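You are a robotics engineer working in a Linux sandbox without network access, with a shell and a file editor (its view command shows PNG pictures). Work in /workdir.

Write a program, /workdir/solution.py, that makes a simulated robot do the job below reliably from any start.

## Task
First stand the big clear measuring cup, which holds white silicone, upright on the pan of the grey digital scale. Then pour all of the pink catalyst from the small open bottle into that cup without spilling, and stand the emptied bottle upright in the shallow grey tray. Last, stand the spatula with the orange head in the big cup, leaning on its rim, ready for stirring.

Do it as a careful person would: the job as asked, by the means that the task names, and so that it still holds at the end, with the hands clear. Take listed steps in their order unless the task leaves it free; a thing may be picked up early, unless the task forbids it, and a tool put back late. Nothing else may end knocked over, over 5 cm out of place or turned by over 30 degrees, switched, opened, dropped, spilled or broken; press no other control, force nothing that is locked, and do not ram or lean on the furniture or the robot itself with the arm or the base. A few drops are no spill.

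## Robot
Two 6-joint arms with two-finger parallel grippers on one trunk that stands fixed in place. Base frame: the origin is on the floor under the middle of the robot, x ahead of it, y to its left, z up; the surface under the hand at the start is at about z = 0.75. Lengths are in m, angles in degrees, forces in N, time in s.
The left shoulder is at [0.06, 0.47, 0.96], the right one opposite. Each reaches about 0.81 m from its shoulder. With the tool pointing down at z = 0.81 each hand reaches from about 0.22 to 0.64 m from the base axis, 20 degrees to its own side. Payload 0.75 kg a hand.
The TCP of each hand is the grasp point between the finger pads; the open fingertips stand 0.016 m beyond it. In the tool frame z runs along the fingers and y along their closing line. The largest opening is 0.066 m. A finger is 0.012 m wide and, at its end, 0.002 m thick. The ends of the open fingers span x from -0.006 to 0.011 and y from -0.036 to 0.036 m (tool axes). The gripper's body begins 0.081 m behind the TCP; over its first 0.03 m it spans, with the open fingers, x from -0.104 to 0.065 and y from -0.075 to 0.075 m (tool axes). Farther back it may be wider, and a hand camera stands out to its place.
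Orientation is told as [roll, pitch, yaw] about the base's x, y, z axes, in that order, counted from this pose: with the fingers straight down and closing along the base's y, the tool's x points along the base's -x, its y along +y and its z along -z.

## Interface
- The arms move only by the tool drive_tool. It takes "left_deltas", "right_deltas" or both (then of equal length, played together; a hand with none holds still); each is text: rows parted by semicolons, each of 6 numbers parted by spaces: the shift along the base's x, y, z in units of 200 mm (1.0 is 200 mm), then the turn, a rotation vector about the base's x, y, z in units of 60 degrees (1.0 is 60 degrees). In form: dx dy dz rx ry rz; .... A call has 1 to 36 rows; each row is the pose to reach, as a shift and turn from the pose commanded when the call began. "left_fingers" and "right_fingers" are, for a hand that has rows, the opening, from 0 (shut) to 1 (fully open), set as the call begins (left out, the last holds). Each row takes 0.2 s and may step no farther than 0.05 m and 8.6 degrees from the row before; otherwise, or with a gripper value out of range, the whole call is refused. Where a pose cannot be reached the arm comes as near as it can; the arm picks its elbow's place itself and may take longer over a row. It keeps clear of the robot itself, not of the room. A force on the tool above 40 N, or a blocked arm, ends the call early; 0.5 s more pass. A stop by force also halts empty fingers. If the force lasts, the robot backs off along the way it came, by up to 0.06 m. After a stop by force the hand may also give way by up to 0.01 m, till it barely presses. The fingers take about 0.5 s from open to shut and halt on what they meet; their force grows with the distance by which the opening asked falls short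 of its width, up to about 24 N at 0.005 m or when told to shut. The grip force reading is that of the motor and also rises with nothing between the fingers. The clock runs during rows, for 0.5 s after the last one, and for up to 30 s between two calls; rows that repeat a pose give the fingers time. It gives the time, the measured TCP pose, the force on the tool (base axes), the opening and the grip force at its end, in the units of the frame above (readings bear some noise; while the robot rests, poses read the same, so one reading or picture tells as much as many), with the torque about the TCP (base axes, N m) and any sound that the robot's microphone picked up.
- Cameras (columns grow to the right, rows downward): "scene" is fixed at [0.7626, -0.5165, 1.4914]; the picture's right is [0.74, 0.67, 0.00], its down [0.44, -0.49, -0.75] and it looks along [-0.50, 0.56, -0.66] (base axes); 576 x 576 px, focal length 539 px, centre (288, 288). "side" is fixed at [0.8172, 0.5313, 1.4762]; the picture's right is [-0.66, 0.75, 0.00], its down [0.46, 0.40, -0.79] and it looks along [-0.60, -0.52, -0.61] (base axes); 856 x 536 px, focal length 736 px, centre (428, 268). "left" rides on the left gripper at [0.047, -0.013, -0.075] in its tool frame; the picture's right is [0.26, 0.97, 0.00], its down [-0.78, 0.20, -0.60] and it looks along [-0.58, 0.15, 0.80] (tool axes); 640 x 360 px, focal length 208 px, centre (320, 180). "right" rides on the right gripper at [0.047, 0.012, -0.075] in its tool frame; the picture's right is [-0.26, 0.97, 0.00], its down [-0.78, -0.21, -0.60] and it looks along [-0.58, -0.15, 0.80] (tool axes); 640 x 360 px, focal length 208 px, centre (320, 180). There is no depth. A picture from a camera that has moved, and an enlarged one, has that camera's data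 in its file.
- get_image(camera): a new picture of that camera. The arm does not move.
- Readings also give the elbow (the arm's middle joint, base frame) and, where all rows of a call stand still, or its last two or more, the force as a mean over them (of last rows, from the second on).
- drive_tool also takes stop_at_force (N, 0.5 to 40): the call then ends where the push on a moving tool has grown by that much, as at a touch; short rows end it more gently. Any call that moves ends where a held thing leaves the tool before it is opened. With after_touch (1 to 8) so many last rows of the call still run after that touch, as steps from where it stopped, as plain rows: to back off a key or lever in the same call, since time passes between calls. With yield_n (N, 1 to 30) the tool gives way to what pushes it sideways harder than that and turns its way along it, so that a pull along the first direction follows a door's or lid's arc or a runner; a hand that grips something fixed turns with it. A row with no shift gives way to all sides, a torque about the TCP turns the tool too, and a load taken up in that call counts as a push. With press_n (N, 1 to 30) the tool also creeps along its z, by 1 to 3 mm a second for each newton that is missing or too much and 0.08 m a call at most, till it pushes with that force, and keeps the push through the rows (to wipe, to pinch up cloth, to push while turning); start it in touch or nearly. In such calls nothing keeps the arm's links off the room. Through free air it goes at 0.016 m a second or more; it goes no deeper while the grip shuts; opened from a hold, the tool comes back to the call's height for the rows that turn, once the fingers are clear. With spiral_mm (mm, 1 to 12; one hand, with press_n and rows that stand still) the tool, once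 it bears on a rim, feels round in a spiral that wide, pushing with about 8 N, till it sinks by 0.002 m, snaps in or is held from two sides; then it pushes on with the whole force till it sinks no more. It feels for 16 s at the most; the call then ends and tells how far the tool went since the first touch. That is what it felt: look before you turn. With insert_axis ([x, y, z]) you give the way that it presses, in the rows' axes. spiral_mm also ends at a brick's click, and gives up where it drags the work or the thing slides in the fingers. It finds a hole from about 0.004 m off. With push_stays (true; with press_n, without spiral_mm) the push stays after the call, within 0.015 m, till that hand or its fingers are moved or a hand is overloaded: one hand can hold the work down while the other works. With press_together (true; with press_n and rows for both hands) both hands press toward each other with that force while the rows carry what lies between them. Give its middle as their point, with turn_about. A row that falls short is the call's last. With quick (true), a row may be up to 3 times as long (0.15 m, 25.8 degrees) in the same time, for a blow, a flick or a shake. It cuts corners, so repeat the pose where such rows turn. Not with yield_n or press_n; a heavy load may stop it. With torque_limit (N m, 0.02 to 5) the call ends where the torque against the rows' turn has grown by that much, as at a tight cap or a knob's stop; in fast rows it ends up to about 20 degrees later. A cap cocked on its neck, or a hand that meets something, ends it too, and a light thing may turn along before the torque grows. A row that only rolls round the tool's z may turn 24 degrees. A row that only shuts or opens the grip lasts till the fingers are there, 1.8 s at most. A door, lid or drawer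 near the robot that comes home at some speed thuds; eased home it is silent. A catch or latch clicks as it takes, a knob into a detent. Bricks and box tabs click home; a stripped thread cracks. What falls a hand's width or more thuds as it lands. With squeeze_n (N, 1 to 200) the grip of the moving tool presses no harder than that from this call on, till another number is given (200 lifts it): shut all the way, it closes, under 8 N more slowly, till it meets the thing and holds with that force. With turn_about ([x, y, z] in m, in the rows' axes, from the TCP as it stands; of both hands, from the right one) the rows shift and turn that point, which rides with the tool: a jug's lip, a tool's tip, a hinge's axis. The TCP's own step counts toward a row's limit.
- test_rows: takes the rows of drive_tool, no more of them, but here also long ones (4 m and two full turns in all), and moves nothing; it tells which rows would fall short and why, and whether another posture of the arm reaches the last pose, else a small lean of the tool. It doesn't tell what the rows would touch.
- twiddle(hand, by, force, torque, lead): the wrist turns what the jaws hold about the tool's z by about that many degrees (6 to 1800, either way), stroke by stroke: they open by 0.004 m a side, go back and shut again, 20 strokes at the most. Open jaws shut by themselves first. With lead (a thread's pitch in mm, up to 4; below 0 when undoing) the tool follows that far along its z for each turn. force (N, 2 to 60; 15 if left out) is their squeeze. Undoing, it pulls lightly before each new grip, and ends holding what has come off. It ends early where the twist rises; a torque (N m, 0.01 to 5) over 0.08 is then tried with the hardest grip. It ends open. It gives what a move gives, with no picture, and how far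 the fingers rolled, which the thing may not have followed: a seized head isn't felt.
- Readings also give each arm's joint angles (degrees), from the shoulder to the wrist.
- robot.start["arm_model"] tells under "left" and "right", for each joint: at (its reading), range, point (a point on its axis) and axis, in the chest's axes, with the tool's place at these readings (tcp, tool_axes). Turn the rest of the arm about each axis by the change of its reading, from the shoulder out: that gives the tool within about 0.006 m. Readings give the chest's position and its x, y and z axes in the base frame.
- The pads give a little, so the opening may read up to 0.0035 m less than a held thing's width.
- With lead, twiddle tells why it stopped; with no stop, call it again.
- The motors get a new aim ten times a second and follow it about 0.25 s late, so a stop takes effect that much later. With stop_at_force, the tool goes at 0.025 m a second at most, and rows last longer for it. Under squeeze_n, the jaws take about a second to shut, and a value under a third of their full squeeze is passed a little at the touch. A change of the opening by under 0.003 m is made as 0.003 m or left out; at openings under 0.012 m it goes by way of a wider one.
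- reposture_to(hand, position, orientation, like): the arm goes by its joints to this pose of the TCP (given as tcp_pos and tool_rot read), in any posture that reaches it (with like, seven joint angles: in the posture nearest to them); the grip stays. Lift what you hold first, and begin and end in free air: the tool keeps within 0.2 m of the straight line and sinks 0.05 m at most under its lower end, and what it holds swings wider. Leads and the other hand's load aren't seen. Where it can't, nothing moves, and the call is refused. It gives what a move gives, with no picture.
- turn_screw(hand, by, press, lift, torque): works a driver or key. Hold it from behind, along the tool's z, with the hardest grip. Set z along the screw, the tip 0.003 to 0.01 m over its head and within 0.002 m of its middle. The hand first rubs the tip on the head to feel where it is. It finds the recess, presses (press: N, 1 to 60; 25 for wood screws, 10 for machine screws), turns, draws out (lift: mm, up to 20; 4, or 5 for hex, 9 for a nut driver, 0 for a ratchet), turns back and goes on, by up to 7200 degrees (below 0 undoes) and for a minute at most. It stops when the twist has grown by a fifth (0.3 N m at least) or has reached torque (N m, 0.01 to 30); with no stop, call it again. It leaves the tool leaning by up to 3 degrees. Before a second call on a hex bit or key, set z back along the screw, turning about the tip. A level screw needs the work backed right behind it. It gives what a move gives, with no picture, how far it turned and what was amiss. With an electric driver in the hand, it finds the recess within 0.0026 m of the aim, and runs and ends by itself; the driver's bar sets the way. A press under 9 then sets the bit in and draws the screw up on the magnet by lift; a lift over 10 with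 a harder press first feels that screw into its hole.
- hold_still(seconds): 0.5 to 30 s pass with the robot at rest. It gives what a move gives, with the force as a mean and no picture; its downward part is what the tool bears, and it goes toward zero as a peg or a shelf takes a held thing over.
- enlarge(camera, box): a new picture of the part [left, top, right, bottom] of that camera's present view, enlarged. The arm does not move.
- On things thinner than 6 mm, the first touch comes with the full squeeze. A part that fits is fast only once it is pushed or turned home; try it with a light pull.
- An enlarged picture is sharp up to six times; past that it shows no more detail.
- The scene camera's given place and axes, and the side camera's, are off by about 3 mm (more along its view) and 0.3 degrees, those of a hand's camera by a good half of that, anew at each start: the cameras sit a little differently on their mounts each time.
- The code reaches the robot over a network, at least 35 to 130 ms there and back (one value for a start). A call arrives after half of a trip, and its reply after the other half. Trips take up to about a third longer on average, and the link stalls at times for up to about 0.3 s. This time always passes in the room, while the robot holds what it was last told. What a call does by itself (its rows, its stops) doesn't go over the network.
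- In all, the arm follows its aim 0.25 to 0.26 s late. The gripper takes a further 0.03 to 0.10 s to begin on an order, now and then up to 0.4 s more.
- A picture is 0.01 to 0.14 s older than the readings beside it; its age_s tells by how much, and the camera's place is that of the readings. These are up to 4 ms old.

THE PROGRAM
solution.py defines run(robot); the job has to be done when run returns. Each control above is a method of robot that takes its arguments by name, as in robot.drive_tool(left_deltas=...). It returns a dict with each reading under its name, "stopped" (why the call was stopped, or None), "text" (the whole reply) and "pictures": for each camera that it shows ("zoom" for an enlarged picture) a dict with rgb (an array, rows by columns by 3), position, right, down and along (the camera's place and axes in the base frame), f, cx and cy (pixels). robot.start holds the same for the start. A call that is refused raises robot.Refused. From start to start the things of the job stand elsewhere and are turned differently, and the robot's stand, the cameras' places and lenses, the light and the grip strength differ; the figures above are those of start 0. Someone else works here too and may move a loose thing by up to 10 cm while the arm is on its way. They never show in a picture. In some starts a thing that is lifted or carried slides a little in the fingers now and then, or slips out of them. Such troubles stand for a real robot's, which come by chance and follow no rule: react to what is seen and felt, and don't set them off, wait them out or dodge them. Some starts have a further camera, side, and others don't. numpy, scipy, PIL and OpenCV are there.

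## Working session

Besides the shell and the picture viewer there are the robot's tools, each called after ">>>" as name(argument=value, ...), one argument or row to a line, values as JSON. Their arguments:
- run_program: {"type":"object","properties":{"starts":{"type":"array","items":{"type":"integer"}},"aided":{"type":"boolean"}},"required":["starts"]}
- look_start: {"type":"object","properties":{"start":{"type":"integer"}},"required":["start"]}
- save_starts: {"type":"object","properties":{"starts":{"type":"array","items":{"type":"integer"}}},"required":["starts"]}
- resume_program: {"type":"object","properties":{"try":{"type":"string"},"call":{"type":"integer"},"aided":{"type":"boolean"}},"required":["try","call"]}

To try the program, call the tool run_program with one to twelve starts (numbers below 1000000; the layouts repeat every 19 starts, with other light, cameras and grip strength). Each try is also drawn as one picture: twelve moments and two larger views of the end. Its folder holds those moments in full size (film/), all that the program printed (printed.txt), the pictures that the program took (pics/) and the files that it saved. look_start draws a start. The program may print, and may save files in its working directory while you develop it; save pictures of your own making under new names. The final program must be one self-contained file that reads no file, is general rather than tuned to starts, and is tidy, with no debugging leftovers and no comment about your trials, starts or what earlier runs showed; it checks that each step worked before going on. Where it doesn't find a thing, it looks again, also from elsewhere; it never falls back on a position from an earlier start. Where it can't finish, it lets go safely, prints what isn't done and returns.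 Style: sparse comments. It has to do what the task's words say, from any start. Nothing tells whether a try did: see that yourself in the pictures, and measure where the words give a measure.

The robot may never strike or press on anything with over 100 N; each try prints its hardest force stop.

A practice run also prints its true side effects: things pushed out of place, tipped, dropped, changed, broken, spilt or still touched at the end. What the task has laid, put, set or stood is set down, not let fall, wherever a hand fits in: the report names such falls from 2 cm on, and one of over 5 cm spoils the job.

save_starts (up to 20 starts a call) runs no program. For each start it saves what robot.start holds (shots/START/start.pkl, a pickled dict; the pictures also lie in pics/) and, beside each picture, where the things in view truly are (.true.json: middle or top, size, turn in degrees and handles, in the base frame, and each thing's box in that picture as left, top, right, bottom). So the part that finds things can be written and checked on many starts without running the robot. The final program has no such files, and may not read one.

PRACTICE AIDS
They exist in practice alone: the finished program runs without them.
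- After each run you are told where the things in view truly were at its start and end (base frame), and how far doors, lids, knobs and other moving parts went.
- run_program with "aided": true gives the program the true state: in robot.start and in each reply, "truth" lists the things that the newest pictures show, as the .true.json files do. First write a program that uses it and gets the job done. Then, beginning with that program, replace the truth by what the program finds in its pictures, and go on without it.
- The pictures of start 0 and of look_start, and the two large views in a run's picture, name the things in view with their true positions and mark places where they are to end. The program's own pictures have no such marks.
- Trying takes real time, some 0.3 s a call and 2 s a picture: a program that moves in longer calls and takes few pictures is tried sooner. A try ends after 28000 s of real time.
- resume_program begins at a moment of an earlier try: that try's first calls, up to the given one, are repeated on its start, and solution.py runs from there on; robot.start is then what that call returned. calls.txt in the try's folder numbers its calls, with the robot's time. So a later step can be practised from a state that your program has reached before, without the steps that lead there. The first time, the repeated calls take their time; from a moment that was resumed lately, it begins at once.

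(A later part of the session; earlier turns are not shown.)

>>> run_program(
  starts=[1,23,32,1018,27],
  aided=true,
)

```text
start 1: the program ran to its end; ended at 134 s after 76 calls; force stops 0; side effects: none; picture: runs/009_start1/film.png
truly, at the start (base frame, m): big measuring cup middle [0.449, 0.359, 0.811], turned 70.0 degrees; scale pan top [0.392, 0.1, 0.775], turned -88.0 degrees; catalyst bottle middle [0.414, -0.042, 0.804], turned 171.0 degrees; drying tray middle [0.29, -0.08, 0.761], turned -90.0 degrees; mixing spatula middle [0.314, -0.274, 0.754], turned -136.0 degrees; scale power key middle [0.301, 0.147, 0.772], slid to -0.0 (shut 0.0, open 0.002); scale tare key middle [0.301, 0.053, 0.772], slid to -0.0 (shut 0.0, open 0.002); digital scale middle [0.37, 0.1, 0.762], turned -90.0 degrees; silicone can cap middle [0.61, -0.236, 0.92], turned -82.0 degrees
truly, at the end (base frame, m): big measuring cup middle [0.449, 0.359, 0.811], turned 70.0 degrees; scale pan top [0.392, 0.1, 0.775], turned -88.0 degrees; catalyst bottle middle [0.414, -0.042, 0.804], turned 171.0 degrees; drying tray middle [0.29, -0.08, 0.761], turned -90.0 degrees; mixing spatula middle [0.314, -0.274, 0.754], turned -136.0 degrees; scale power key middle [0.301, 0.147, 0.772], slid to -0.0 (shut 0.0, open 0.002); digital scale middle [0.37, 0.1, 0.762], turned -90.0 degrees; scale tare key middle [0.301, 0.053, 0.772], slid to -0.0 (shut 0.0, open 0.002); hot glue stick middle [0.28, -0.575, 0.755], turned -15.0 degrees; silicone can cap middle [0.61, -0.236, 0.92], turned -82.0 degrees; hot glue stick middle [0.27, -0.605, 0.755], turned -2.0 degrees; used stick with cured rubber on it middle [0.4, -0.6, 0.751], turned -78.0 degrees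; small measuring cup middle [0.58, -0.425, 0.788], turned -70.0 degrees; can of silicone middle [0.615, -0.268, 0.843], turned -82.0 degrees; catalyst bottle cap middle [0.58, -0.14, 0.757], turned -90.0 degrees
truly, parts that move: scale power key slides from 0 (shut) to 2 (open) mm: -0 at the start, -0 to -0 on the way, -0 at the end; scale tare key slides from 0 (shut) to 2 (open) mm: -0 at the start, -0 to -0 on the way, -0 at the end
q [ 34.9  -0.5   0.  103.2  -0.1  78.6   0.2] None {}
PIC 34 cal left [('big measuring cup', [0.449, 0.359, 0.811], 0), ('catalyst bottle', [0.414, -0.042, 0.804], 0), ('mixing spatula', [0.314, -0.274, 0.754], 0)]
cal left t 104.0 p [0.3499 0.1288 0.992 ] err [ 0.6  3.5 -8. ] [0.5 0.4 0.2] F [-11.6, 14.0, -6.0] w 0.0659 0.0 q [49.6 18.5  0.  77.9  0.  84.2 -0.2] None {}
PIC 35 cal left [('big measuring cup', [0.449, 0.359, 0.811], 0), ('catalyst bottle', [0.414, -0.042, 0.804], 0), ('mixing spatula', [0.314, -0.274, 0.754], 0)]
cal left t 108.2 p [0.3504 0.1252 0.982 ] err [  1.1  -0.1 -18. ] [1.9 1.6 0.5] F [12.9, -13.7, 2.4] w 0.0659 0.0 q [ 49.9  17.3   0.   81.7  -0.1  78.5 -89.7] None {}
PIC 36 cal left [('big measuring cup', [0.449, 0.359, 0.811], 0), ('catalyst bottle', [0.414, -0.042, 0.804], 0), ('mixing spatula', [0.314, -0.274, 0.754], 0)]
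cal left t 110.6 p [0.378  0.3198 0.99  ] err [  0.8  -2.3 -10. ] [ 0.9  1.7 -0.2] F [13.6, -7.5, 3.6] w 0.0659 0.0 q [ 25.4  -1.9   0.  105.8  -0.1  73.  -89.9] None {}
PIC 37 cal left [('big measuring cup', [0.449, 0.359, 0.811], 0), ('catalyst bottle', [0.414, -0.042, 0.804], 0), ('mixing spatula', [0.314, -0.274, 0.754], 0)]
cal left t 113.7 p [0.4136 0.0522 0.9728] err [ 0.1  3.5 -7.2] [0.7 0.4 0.2] F [-16.9, 21.6, -7.8] w 0.0659 0.0 q [ 49.8  38.5   0.   48.8  -0.1  88.6 -90. ] None {}
PIC 38 cal left [('big measuring cup', [0.449, 0.359, 0.811], 0), ('catalyst bottle', [0.414, -0.042, 0.804], 0), ('mixing spatula', [0.314, -0.274, 0.754], 0)]
cal left t 121.5 p [0.4131 0.1136 0.9775] err [ -0.5  -2.8 -22.5] [ 1.7  1.8 -0.6] F [19.3, -19.8, 4.4] w 0.0659 0.0 q [45.2 32.2  0.  58.8  0.2 91.5 89.6] None {}
PIC 39 cal left [('big measuring cup', [0.449, 0.359, 0.811], 0), ('catalyst bottle', [0.414, -0.042, 0.804], 0), ('mixing spatula', [0.314, -0.274, 0.754], 0)]
cal left t 126.1 p [0.3828 0.0869 0.9806] err [  1.4  -0.1 -19.4] [1.9 1.7 0.1] F [12.7, -13.9, 1.6] w 0.0659 0.0 q [49.8 12.   0.  94.2  0.2 46.4 -0.2] None {}
PIC 40 cal left [('big measuring cup', [0.449, 0.359, 0.811], 0), ('catalyst bottle', [0.414, -0.042, 0.804], 0), ('mixing spatula', [0.314, -0.274, 0.754], 0)]
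cal left t 133.5 p [0.3506 0.1252 0.9987] err [ 1.3 -0.1 -1.3] [0.4 0.3 0.1] F [2.9, -1.5, 8.8] w 0.0659 0.0 q [  49.9   -0.5    0.   139.3    0.1  -38.4 -165.1] None {}
PIC 41 cal left [('big measuring cup', [0.449, 0.359, 0.811], 0), ('catalyst bottle', [0.414, -0.042, 0.804], 0), ('mixing spatula', [0.314, -0.274, 0.754], 0)]

start 23: the program ran to its end; ended at 137 s after 76 calls; force stops 0; side effects: none; picture: runs/009_start23/film.png
truly, at the start (base frame, m): big measuring cup middle [0.468, 0.412, 0.811], turned 40.0 degrees; scale pan top [0.442, 0.15, 0.775], turned -88.0 degrees; catalyst bottle middle [0.502, -0.075, 0.804], turned -4.0 degrees; drying tray middle [0.325, -0.022, 0.761], turned 15.0 degrees; mixing spatula middle [0.499, -0.264, 0.754], turned -162.0 degrees; scale tare key middle [0.351, 0.103, 0.772], slid to -0.0 (shut 0.0, open 0.002); scale power key middle [0.351, 0.197, 0.772], slid to -0.0 (shut 0.0, open 0.002); digital scale middle [0.42, 0.15, 0.762], turned -90.0 degrees; silicone can cap middle [0.66, -0.186, 0.92], turned -82.0 degrees
truly, at the end (base frame, m): big measuring cup middle [0.468, 0.412, 0.811], turned 40.0 degrees; scale pan top [0.442, 0.15, 0.775], turned -88.0 degrees; catalyst bottle middle [0.502, -0.075, 0.804], turned -4.0 degrees; drying tray middle [0.325, -0.022, 0.761], turned 15.0 degrees; mixing spatula middle [0.499, -0.264, 0.754], turned -162.0 degrees; scale tare key middle [0.351, 0.103, 0.772], slid to -0.0 (shut 0.0, open 0.002); scale power key middle [0.351, 0.197, 0.772], slid to -0.0 (shut 0.0, open 0.002); digital scale middle [0.42, 0.15, 0.762], turned -90.0 degrees; hot glue stick middle [0.33, -0.525, 0.755], turned -15.0 degrees; hot glue stick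 middle [0.32, -0.555, 0.755], turned -2.0 degrees; used stick with cured rubber on it middle [0.45, -0.55, 0.751], turned -78.0 degrees; catalyst bottle cap middle [0.63, -0.09, 0.757], turned -90.0 degrees; silicone can cap middle [0.66, -0.186, 0.92], turned -82.0 degrees
truly, parts that move: scale tare key slides from 0 (shut) to 2 (open) mm: -0 at the start, -0 to -0 on the way, -0 at the end; scale power key slides from 0 (shut) to 2 (open) mm: -0 at the start, -0 to -0 on the way, -0 at the end
66 0.2 q [ 35.1  -0.8   0.  103.2  -0.2  78.7   0.1] None {}
PIC 34 cal left [('big measuring cup', [0.468, 0.412, 0.811], 0), ('catalyst bottle', [0.502, -0.075, 0.804], 0), ('mixing spatula', [0.499, -0.264, 0.754], 0)]
cal left t 107.0 p [0.3495 0.1289 0.9951] err [ 0.2  3.6 -4.9] [0.7 0.6 0.4] F [-10.2, 12.6, -4.8] w 0.066 0.2 q [49.7 18.6  0.  77.3  0.  85.   0. ] None {}
PIC 35 cal left [('big measuring cup', [0.468, 0.412, 0.811], 0), ('catalyst bottle', [0.502, -0.075, 0.804], 0), ('mixing spatula', [0.499, -0.264, 0.754], 0)]
cal left t 111.3 p [0.3501 0.125  0.9816] err [  0.8  -0.3 -18.4] [2.  1.5 0.3] F [7.8, -10.6, -0.1] w 0.066 0.0 q [ 50.   17.3   0.   81.8  -0.1  78.4 -89.7] None {}
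PIC 36 cal left [('big measuring cup', [0.468, 0.412, 0.811], 0), ('catalyst bottle', [0.502, -0.075, 0.804], 0), ('mixing spatula', [0.499, -0.264, 0.754], 0)]
cal left t 113.8 p [0.3771 0.32   0.99  ] err [ -0.1  -2.1 -10. ] [ 0.9  1.7 -0.3] F [12.7, -6.8, 2.2] w 0.066 0.0 q [ 25.4  -2.1   0.  106.   -0.2  72.9 -89.9] None {}
PIC 37 cal left [('big measuring cup', [0.468, 0.412, 0.811], 0), ('catalyst bottle', [0.502, -0.075, 0.804], 0), ('mixing spatula', [0.499, -0.264, 0.754], 0)]
cal left t 116.9 p [0.413  0.0505 0.9728] err [-0.5  1.8 -7.2] [0.5 0.5 0.2] F [-16.4, 19.3, -7.2] w 0.066 0.1 q [ 49.9  38.6   0.   48.7  -0.1  88.4 -89.9] None {}
PIC 38 cal left [('big measuring cup', [0.468, 0.412, 0.811], 0), ('catalyst bottle', [0.502, -0.075, 0.804], 0), ('mixing spatula', [0.499, -0.264, 0.754], 0)]
cal left t 124.8 p [0.413  0.1146 0.9767] err [ -0.6  -1.8 -23.3] [ 1.9  1.9 -0.2] F [18.4, -19.1, 4.4] w 0.066 0.0 q [45.2 32.2  0.  58.9  0.1 91.6 89.9] None {}
PIC 39 cal left [('big measuring cup', [0.468, 0.412, 0.811], 0), ('catalyst bottle', [0.502, -0.075, 0.804], 0), ('mixing spatula', [0.499, -0.264, 0.754], 0)]
cal left t 129.6 p [0.3819 0.0878 0.9802] err [  0.5   0.8 -19.8] [1.9 1.7 0.6] F [10.5, -13.4, 1.3] w 0.066 0.0 q [50.  11.8  0.  94.4 -0.2 46.3  0.7] None {}
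PIC 40 cal left [('big measuring cup', [0.468, 0.412, 0.811], 0), ('catalyst bottle', [0.502, -0.075, 0.804], 0), ('mixing spatula', [0.499, -0.264, 0.754], 0)]
cal left t 137.1 p [0.3494 0.1256 0.9988] err [ 0.1  0.3 -1.2] [0.2 0.6 0.1] F [1.6, -1.6, 7.6] w 0.066 0.1 q [  50.    -0.7    0.   139.5    0.1  -38.4 -164.8] None {}
PIC 41 cal left [('big measuring cup', [0.468, 0.412, 0.811], 0), ('catalyst bottle', [0.502, -0.075, 0.804], 0), ('mixing spatula', [0.499, -0.264, 0.754], 0)]

start 32: the program ran to its end; ended at 137 s after 76 calls; force stops 0; side effects: none; picture: runs/009_start32/film.png
truly, at the start (base frame, m): big measuring cup middle [0.497, 0.342, 0.811], turned 44.0 degrees; scale pan top [0.442, 0.1, 0.775], turned -88.0 degrees; catalyst bottle middle [0.542, -0.132, 0.804], turned -103.0 degrees; drying tray middle [0.322, -0.083, 0.761], turned 15.0 degrees; mixing spatula middle [0.393, -0.338, 0.754], turned -36.0 degrees; scale power key middle [0.351, 0.147, 0.772], slid to -0.0 (shut 0.0, open 0.002); scale tare key middle [0.351, 0.053, 0.772], slid to -0.0 (shut 0.0, open 0.002); digital scale middle [0.42, 0.1, 0.762], turned -90.0 degrees
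truly, at the end (base frame, m): big measuring cup middle [0.497, 0.342, 0.811], turned 44.0 degrees; scale pan top [0.442, 0.1, 0.775], turned -88.0 degrees; catalyst bottle middle [0.542, -0.132, 0.804], turned -103.0 degrees; drying tray middle [0.322, -0.083, 0.761], turned 15.0 degrees; mixing spatula middle [0.393, -0.338, 0.754], turned -36.0 degrees; scale power key middle [0.351, 0.147, 0.772], slid to -0.0 (shut 0.0, open 0.002); scale tare key middle [0.351, 0.053, 0.772], slid to -0.0 (shut 0.0, open 0.002); digital scale middle [0.42, 0.1, 0.762], turned -90.0 degrees; hot glue stick middle [0.33, -0.575, 0.755], turned -15.0 degrees; hot glue stick middle [0.32, -0.605, 0.755], turned -2.0 degrees; used stick with cured rubber on it middle [0.45, -0.6, 0.751], turned -78.0 degrees; silicone can cap middle [0.66, -0.236, 0.92], turned -82.0 degrees
truly, parts that move: scale power key slides from 0 (shut) to 2 (open) mm: -0 at the start, -0 to -0 on the way, -0 at the end; scale tare key slides from 0 (shut) to 2 (open) mm: -0 at the start, -0 to -0 on the way, -0 at the end
0.0 q [ 34.9  -0.6   0.  103.2   0.   78.6   0. ] None {}
PIC 34 cal left [('big measuring cup', [0.497, 0.342, 0.811], 0), ('catalyst bottle', [0.542, -0.132, 0.804], 0), ('mixing spatula', [0.393, -0.338, 0.754], 0)]
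cal left t 107.1 p [0.3483 0.1276 0.994 ] err [-1.   2.3 -6. ] [0.7 0.6 0.2] F [-11.2, 14.2, -6.2] w 0.066 0.1 q [49.9 18.7  0.  77.3  0.  85.   0. ] None {}
PIC 35 cal left [('big measuring cup', [0.497, 0.342, 0.811], 0), ('catalyst bottle', [0.542, -0.132, 0.804], 0), ('mixing spatula', [0.393, -0.338, 0.754], 0)]
cal left t 111.4 p [0.35   0.125  0.9835] err [  0.7  -0.3 -16.5] [1.9 1.5 0.6] F [10.1, -13.2, 2.4] w 0.066 0.0 q [ 50.   17.1   0.   81.8  -0.2  78.5 -89.4] None {}
PIC 36 cal left [('big measuring cup', [0.497, 0.342, 0.811], 0), ('catalyst bottle', [0.542, -0.132, 0.804], 0), ('mixing spatula', [0.393, -0.338, 0.754], 0)]
cal left t 113.9 p [0.3787 0.3212 0.9895] err [  1.5  -0.9 -10.5] [ 0.7  1.8 -0.2] F [13.3, -6.8, 3.3] w 0.066 0.0 q [ 25.   -1.8   0.  105.9   0.1  72.8 -90.2] None {}
PIC 37 cal left [('big measuring cup', [0.497, 0.342, 0.811], 0), ('catalyst bottle', [0.542, -0.132, 0.804], 0), ('mixing spatula', [0.393, -0.338, 0.754], 0)]
cal left t 117.0 p [0.4129 0.0506 0.9719] err [-0.6  1.9 -8.1] [0.8 0.6 0.2] F [-17.2, 20.3, -6.8] w 0.066 0.0 q [ 49.9  38.8   0.   48.3  -0.1  88.9 -89.9] None {}
PIC 38 cal left [('big measuring cup', [0.497, 0.342, 0.811], 0), ('catalyst bottle', [0.542, -0.132, 0.804], 0), ('mixing spatula', [0.393, -0.338, 0.754], 0)]
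cal left t 125.1 p [0.4129 0.1151 0.978 ] err [ -0.7  -1.3 -22. ] [ 1.6  1.6 -0.3] F [13.0, -13.9, 1.0] w 0.066 0.1 q [45.2 31.9  0.  59.2  0.1 91.3 89.8] None {}
PIC 39 cal left [('big measuring cup', [0.497, 0.342, 0.811], 0), ('catalyst bottle', [0.542, -0.132, 0.804], 0), ('mixing spatula', [0.393, -0.338, 0.754], 0)]
cal left t 129.8 p [0.3824 0.0873 0.9812] err [  1.    0.3 -18.8] [1.9 1.5 0.3] F [11.8, -13.5, 1.0] w 0.066 0.0 q [50.  11.8  0.  94.3 -0.2 46.4  0.3] None {}
PIC 40 cal left [('big measuring cup', [0.497, 0.342, 0.811], 0), ('catalyst bottle', [0.542, -0.132, 0.804], 0), ('mixing spatula', [0.393, -0.338, 0.754], 0)]
cal left t 137.3 p [0.3492 0.1245 0.9987] err [-0.1 -0.8 -1.3] [ 0.2  0.4 -0.3] F [1.5, -2.9, 8.3] w 0.066 0.0 q [  50.    -0.5    0.   139.4   -0.4  -38.5 -164.6] None {}
PIC 41 cal left [('big measuring cup', [0.497, 0.342, 0.811], 0), ('catalyst bottle', [0.542, -0.132, 0.804], 0), ('mixing spatula', [0.393, -0.338, 0.754], 0)]

start 1018: the program ran to its end; ended at 134 s after 76 calls; force stops 0; side effects: none; picture: runs/009_start1018/film.png
truly, at the start (base frame, m): big measuring cup middle [0.516, 0.272, 0.811], turned -69.0 degrees; scale pan top [0.392, 0.1, 0.775], turned -88.0 degrees; catalyst bottle middle [0.501, -0.09, 0.804], turned 34.0 degrees; drying tray middle [0.301, -0.087, 0.761], turned 87.0 degrees; mixing spatula middle [0.296, -0.307, 0.754], turned 77.0 degrees; scale power key middle [0.301, 0.147, 0.772], slid to -0.0 (shut 0.0, open 0.002); scale tare key middle [0.301, 0.053, 0.772], slid to -0.0 (shut 0.0, open 0.002); digital scale middle [0.37, 0.1, 0.762], turned -90.0 degrees; silicone can cap middle [0.61, -0.236, 0.92], turned -82.0 degrees
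truly, at the end (base frame, m): big measuring cup middle [0.516, 0.272, 0.811], turned -69.0 degrees; scale pan top [0.392, 0.1, 0.775], turned -88.0 degrees; catalyst bottle middle [0.501, -0.09, 0.804], turned 34.0 degrees; drying tray middle [0.301, -0.087, 0.761], turned 87.0 degrees; mixing spatula middle [0.296, -0.307, 0.754], turned 77.0 degrees; scale power key middle [0.301, 0.147, 0.772], slid to -0.0 (shut 0.0, open 0.002); digital scale middle [0.37, 0.1, 0.762], turned -90.0 degrees; scale tare key middle [0.301, 0.053, 0.772], slid to -0.0 (shut 0.0, open 0.002); hot glue stick middle [0.28, -0.575, 0.755], turned -15.0 degrees; silicone can cap middle [0.61, -0.236, 0.92], turned -82.0 degrees; hot glue stick middle [0.27, -0.605, 0.755], turned -2.0 degrees; used stick with cured rubber on it middle [0.4, -0.6, 0.751], turned -78.0 degrees; small measuring cup middle [0.58, -0.425, 0.788], turned -70.0 degrees; catalyst bottle cap middle [0.58, -0.14, 0.757], turned -90.0 degrees; can of silicone middle [0.615, -0.268, 0.843], turned -82.0 degrees
truly, parts that move: scale power key slides from 0 (shut) to 2 (open) mm: -0 at the start, -0 to -0 on the way, -0 at the end; scale tare key slides from 0 (shut) to 2 (open) mm: -0 at the start, -0 to -0 on the way, -0 at the end
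 -3.3] w 0.066 0.1 q [ 34.6  -0.7   0.  103.4   0.   78.1  -0.2] None {}
PIC 34 cal left [('big measuring cup', [0.516, 0.272, 0.811], 0), ('catalyst bottle', [0.501, -0.09, 0.804], 0), ('mixing spatula', [0.296, -0.307, 0.754], 0)]
cal left t 104.6 p [0.3498 0.1299 0.9943] err [ 0.5  4.6 -5.7] [0.8 0.6 0.2] F [-9.6, 12.5, -4.6] w 0.066 0.0 q [49.6 18.6  0.  77.5  0.  85.1 -0.3] None {}
PIC 35 cal left [('big measuring cup', [0.516, 0.272, 0.811], 0), ('catalyst bottle', [0.501, -0.09, 0.804], 0), ('mixing spatula', [0.296, -0.307, 0.754], 0)]
cal left t 108.8 p [0.3503 0.1246 0.9821] err [  1.   -0.7 -17.9] [2.  1.6 0.5] F [12.8, -14.6, 1.8] w 0.066 0.1 q [ 50.   17.4   0.   81.6  -0.1  78.6 -89.5] None {}
PIC 36 cal left [('big measuring cup', [0.516, 0.272, 0.811], 0), ('catalyst bottle', [0.501, -0.09, 0.804], 0), ('mixing spatula', [0.296, -0.307, 0.754], 0)]
cal left t 111.2 p [0.3783 0.3199 0.9905] err [ 1.1 -2.2 -9.5] [ 0.9  1.6 -0.4] F [12.2, -7.5, 1.4] w 0.066 0.1 q [ 25.3  -1.9   0.  105.8  -0.2  72.9 -90.1] None {}
PIC 37 cal left [('big measuring cup', [0.516, 0.272, 0.811], 0), ('catalyst bottle', [0.501, -0.09, 0.804], 0), ('mixing spatula', [0.296, -0.307, 0.754], 0)]
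cal left t 114.3 p [0.4138 0.0526 0.9724] err [ 0.3  3.9 -7.6] [0.8 0.6 0.1] F [-15.5, 19.9, -6.2] w 0.066 0.0 q [ 49.7  38.6   0.   48.6   0.   88.8 -90.2] None {}
PIC 38 cal left [('big measuring cup', [0.516, 0.272, 0.811], 0), ('catalyst bottle', [0.501, -0.09, 0.804], 0), ('mixing spatula', [0.296, -0.307, 0.754], 0)]
cal left t 122.1 p [0.4132 0.1156 0.9767] err [ -0.4  -0.8 -23.3] [ 2.   1.8 -0.5] F [13.8, -14.6, 1.5] w 0.066 0.0 q [45.1 32.1  0.  59.1  0.  91.5 89.6] None {}
PIC 39 cal left [('big measuring cup', [0.516, 0.272, 0.811], 0), ('catalyst bottle', [0.501, -0.09, 0.804], 0), ('mixing spatula', [0.296, -0.307, 0.754], 0)]
cal left t 126.8 p [0.3816 0.0873 0.9798] err [  0.2   0.3 -20.2] [1.9 1.6 0.4] F [11.5, -11.6, 1.1] w 0.066 0.1 q [50.  11.8  0.  94.5 -0.3 46.2  0.5] None {}
PIC 40 cal left [('big measuring cup', [0.516, 0.272, 0.811], 0), ('catalyst bottle', [0.501, -0.09, 0.804], 0), ('mixing spatula', [0.296, -0.307, 0.754], 0)]
cal left t 134.2 p [0.3489 0.1257 0.9982] err [-0.4  0.4 -1.8] [0.4 0.6 0. ] F [0.7, -2.7, 6.4] w 0.066 0.0 q [  49.9   -0.8    0.   139.6   -0.2  -38.1 -164.7] None {}
PIC 41 cal left [('big measuring cup', [0.516, 0.272, 0.811], 0), ('catalyst bottle', [0.501, -0.09, 0.804], 0), ('mixing spatula', [0.296, -0.307, 0.754], 0)]

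start 27: the program ran to its end; ended at 134 s after 76 calls; force stops 0; side effects: none; picture: runs/009_start27/film.png
truly, at the start (base frame, m): big measuring cup middle [0.486, 0.244, 0.811], turned 167.0 degrees; scale pan top [0.392, 0.05, 0.775], turned -88.0 degrees; catalyst bottle middle [0.544, -0.073, 0.804], turned -124.0 degrees; drying tray middle [0.409, -0.137, 0.761], turned 101.0 degrees; mixing spatula middle [0.281, -0.357, 0.754], turned -55.0 degrees; scale power key middle [0.301, 0.097, 0.772], slid to -0.0 (shut 0.0, open 0.002); scale tare key middle [0.301, 0.003, 0.772], slid to -0.0 (shut 0.0, open 0.002); digital scale middle [0.37, 0.05, 0.762], turned -90.0 degrees; silicone can cap middle [0.61, -0.286, 0.92], turned -82.0 degrees
truly, at the end (base frame, m): big measuring cup middle [0.486, 0.244, 0.811], turned 167.0 degrees; scale pan top [0.392, 0.05, 0.775], turned -88.0 degrees; catalyst bottle middle [0.544, -0.073, 0.804], turned -124.0 degrees; drying tray middle [0.409, -0.137, 0.761], turned 101.0 degrees; mixing spatula middle [0.281, -0.357, 0.754], turned -55.0 degrees; scale power key middle [0.301, 0.097, 0.772], slid to -0.0 (shut 0.0, open 0.002); digital scale middle [0.37, 0.05, 0.762], turned -90.0 degrees; scale tare key middle [0.301, 0.003, 0.772], slid to -0.0 (shut 0.0, open 0.002); silicone can cap middle [0.61, -0.286, 0.92], turned -82.0 degrees; hot glue stick middle [0.28, -0.625, 0.755], turned -15.0 degrees; can of silicone middle [0.615, -0.318, 0.843], turned -82.0 degrees; small measuring cup middle [0.58, -0.475, 0.788], turned -70.0 degrees; used stick with cured rubber on it middle [0.4, -0.65, 0.751], turned -78.0 degrees; hot glue stick middle [0.27, -0.655, 0.755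], turned -2.0 degrees
truly, parts that move: scale power key slides from 0 (shut) to 2 (open) mm: -0 at the start, -0 to -0 on the way, -0 at the end; scale tare key slides from 0 (shut) to 2 (open) mm: -0 at the start, -0 to -0 on the way, -0 at the end
 0.1 q [ 34.5  -0.5   0.  103.6   0.   77.8  -0.2] None {}
PIC 34 cal left [('big measuring cup', [0.486, 0.244, 0.811], 0), ('catalyst bottle', [0.544, -0.073, 0.804], 0), ('mixing spatula', [0.281, -0.357, 0.754], 0)]
cal left t 104.4 p [0.3501 0.128  0.9943] err [ 0.8  2.7 -5.7] [0.6 0.5 0.1] F [-11.7, 15.9, -5.3] w 0.066 0.0 q [49.7 18.8  0.  77.1  0.  85.  -0.2] None {}
PIC 35 cal left [('big measuring cup', [0.486, 0.244, 0.811], 0), ('catalyst bottle', [0.544, -0.073, 0.804], 0), ('mixing spatula', [0.281, -0.357, 0.754], 0)]
cal left t 108.7 p [0.3504 0.125  0.9811] err [  1.1  -0.3 -18.9] [2.1 1.6 0.4] F [10.3, -12.4, 1.4] w 0.066 0.2 q [ 50.   17.4   0.   81.8  -0.1  78.5 -89.6] None {}
PIC 36 cal left [('big measuring cup', [0.486, 0.244, 0.811], 0), ('catalyst bottle', [0.544, -0.073, 0.804], 0), ('mixing spatula', [0.281, -0.357, 0.754], 0)]
cal left t 111.2 p [0.3765 0.3222 0.9899] err [ -0.7   0.1 -10.1] [ 0.9  1.6 -0.4] F [12.6, -6.0, 2.3] w 0.066 0.1 q [ 25.1  -2.4   0.  106.5  -0.1  72.7 -90.3] None {}
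PIC 37 cal left [('big measuring cup', [0.486, 0.244, 0.811], 0), ('catalyst bottle', [0.544, -0.073, 0.804], 0), ('mixing spatula', [0.281, -0.357, 0.754], 0)]
cal left t 114.3 p [0.4131 0.0511 0.9714] err [-0.4  2.4 -8.6] [0.6 0.4 0.2] F [-17.5, 21.6, -7.2] w 0.066 0.0 q [ 49.9  38.4   0.   49.2  -0.2  88.  -89.9] None {}
PIC 38 cal left [('big measuring cup', [0.486, 0.244, 0.811], 0), ('catalyst bottle', [0.544, -0.073, 0.804], 0), ('mixing spatula', [0.281, -0.357, 0.754], 0)]
cal left t 122.2 p [0.4146 0.1145 0.9761] err [  1.   -1.9 -23.9] [ 1.8  1.7 -0.3] F [18.6, -20.2, 3.5] w 0.066 0.0 q [45.1 32.3  0.  58.8  0.  91.4 89.7] None {}
PIC 39 cal left [('big measuring cup', [0.486, 0.244, 0.811], 0), ('catalyst bottle', [0.544, -0.073, 0.804], 0), ('mixing spatula', [0.281, -0.357, 0.754], 0)]
cal left t 126.9 p [0.3828 0.0873 0.9787] err [  1.4   0.3 -21.3] [1.9 1.7 0.5] F [11.2, -12.7, -0.5] w 0.066 0.1 q [49.9 12.   0.  94.4 -0.2 46.1  0.4] None {}
PIC 40 cal left [('big measuring cup', [0.486, 0.244, 0.811], 0), ('catalyst bottle', [0.544, -0.073, 0.804], 0), ('mixing spatula', [0.281, -0.357, 0.754], 0)]
cal left t 134.4 p [0.3495 0.1247 0.9989] err [ 0.2 -0.6 -1.1] [0.2 0.5 0.1] F [-1.3, -0.9, 7.3] w 0.066 0.0 q [  50.1   -0.7    0.   139.4    0.3  -38.2 -165. ] None {}
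PIC 41 cal left [('big measuring cup', [0.486, 0.244, 0.811], 0), ('catalyst bottle', [0.544, -0.073, 0.804], 0), ('mixing spatula', [0.281, -0.357, 0.754], 0)]
```

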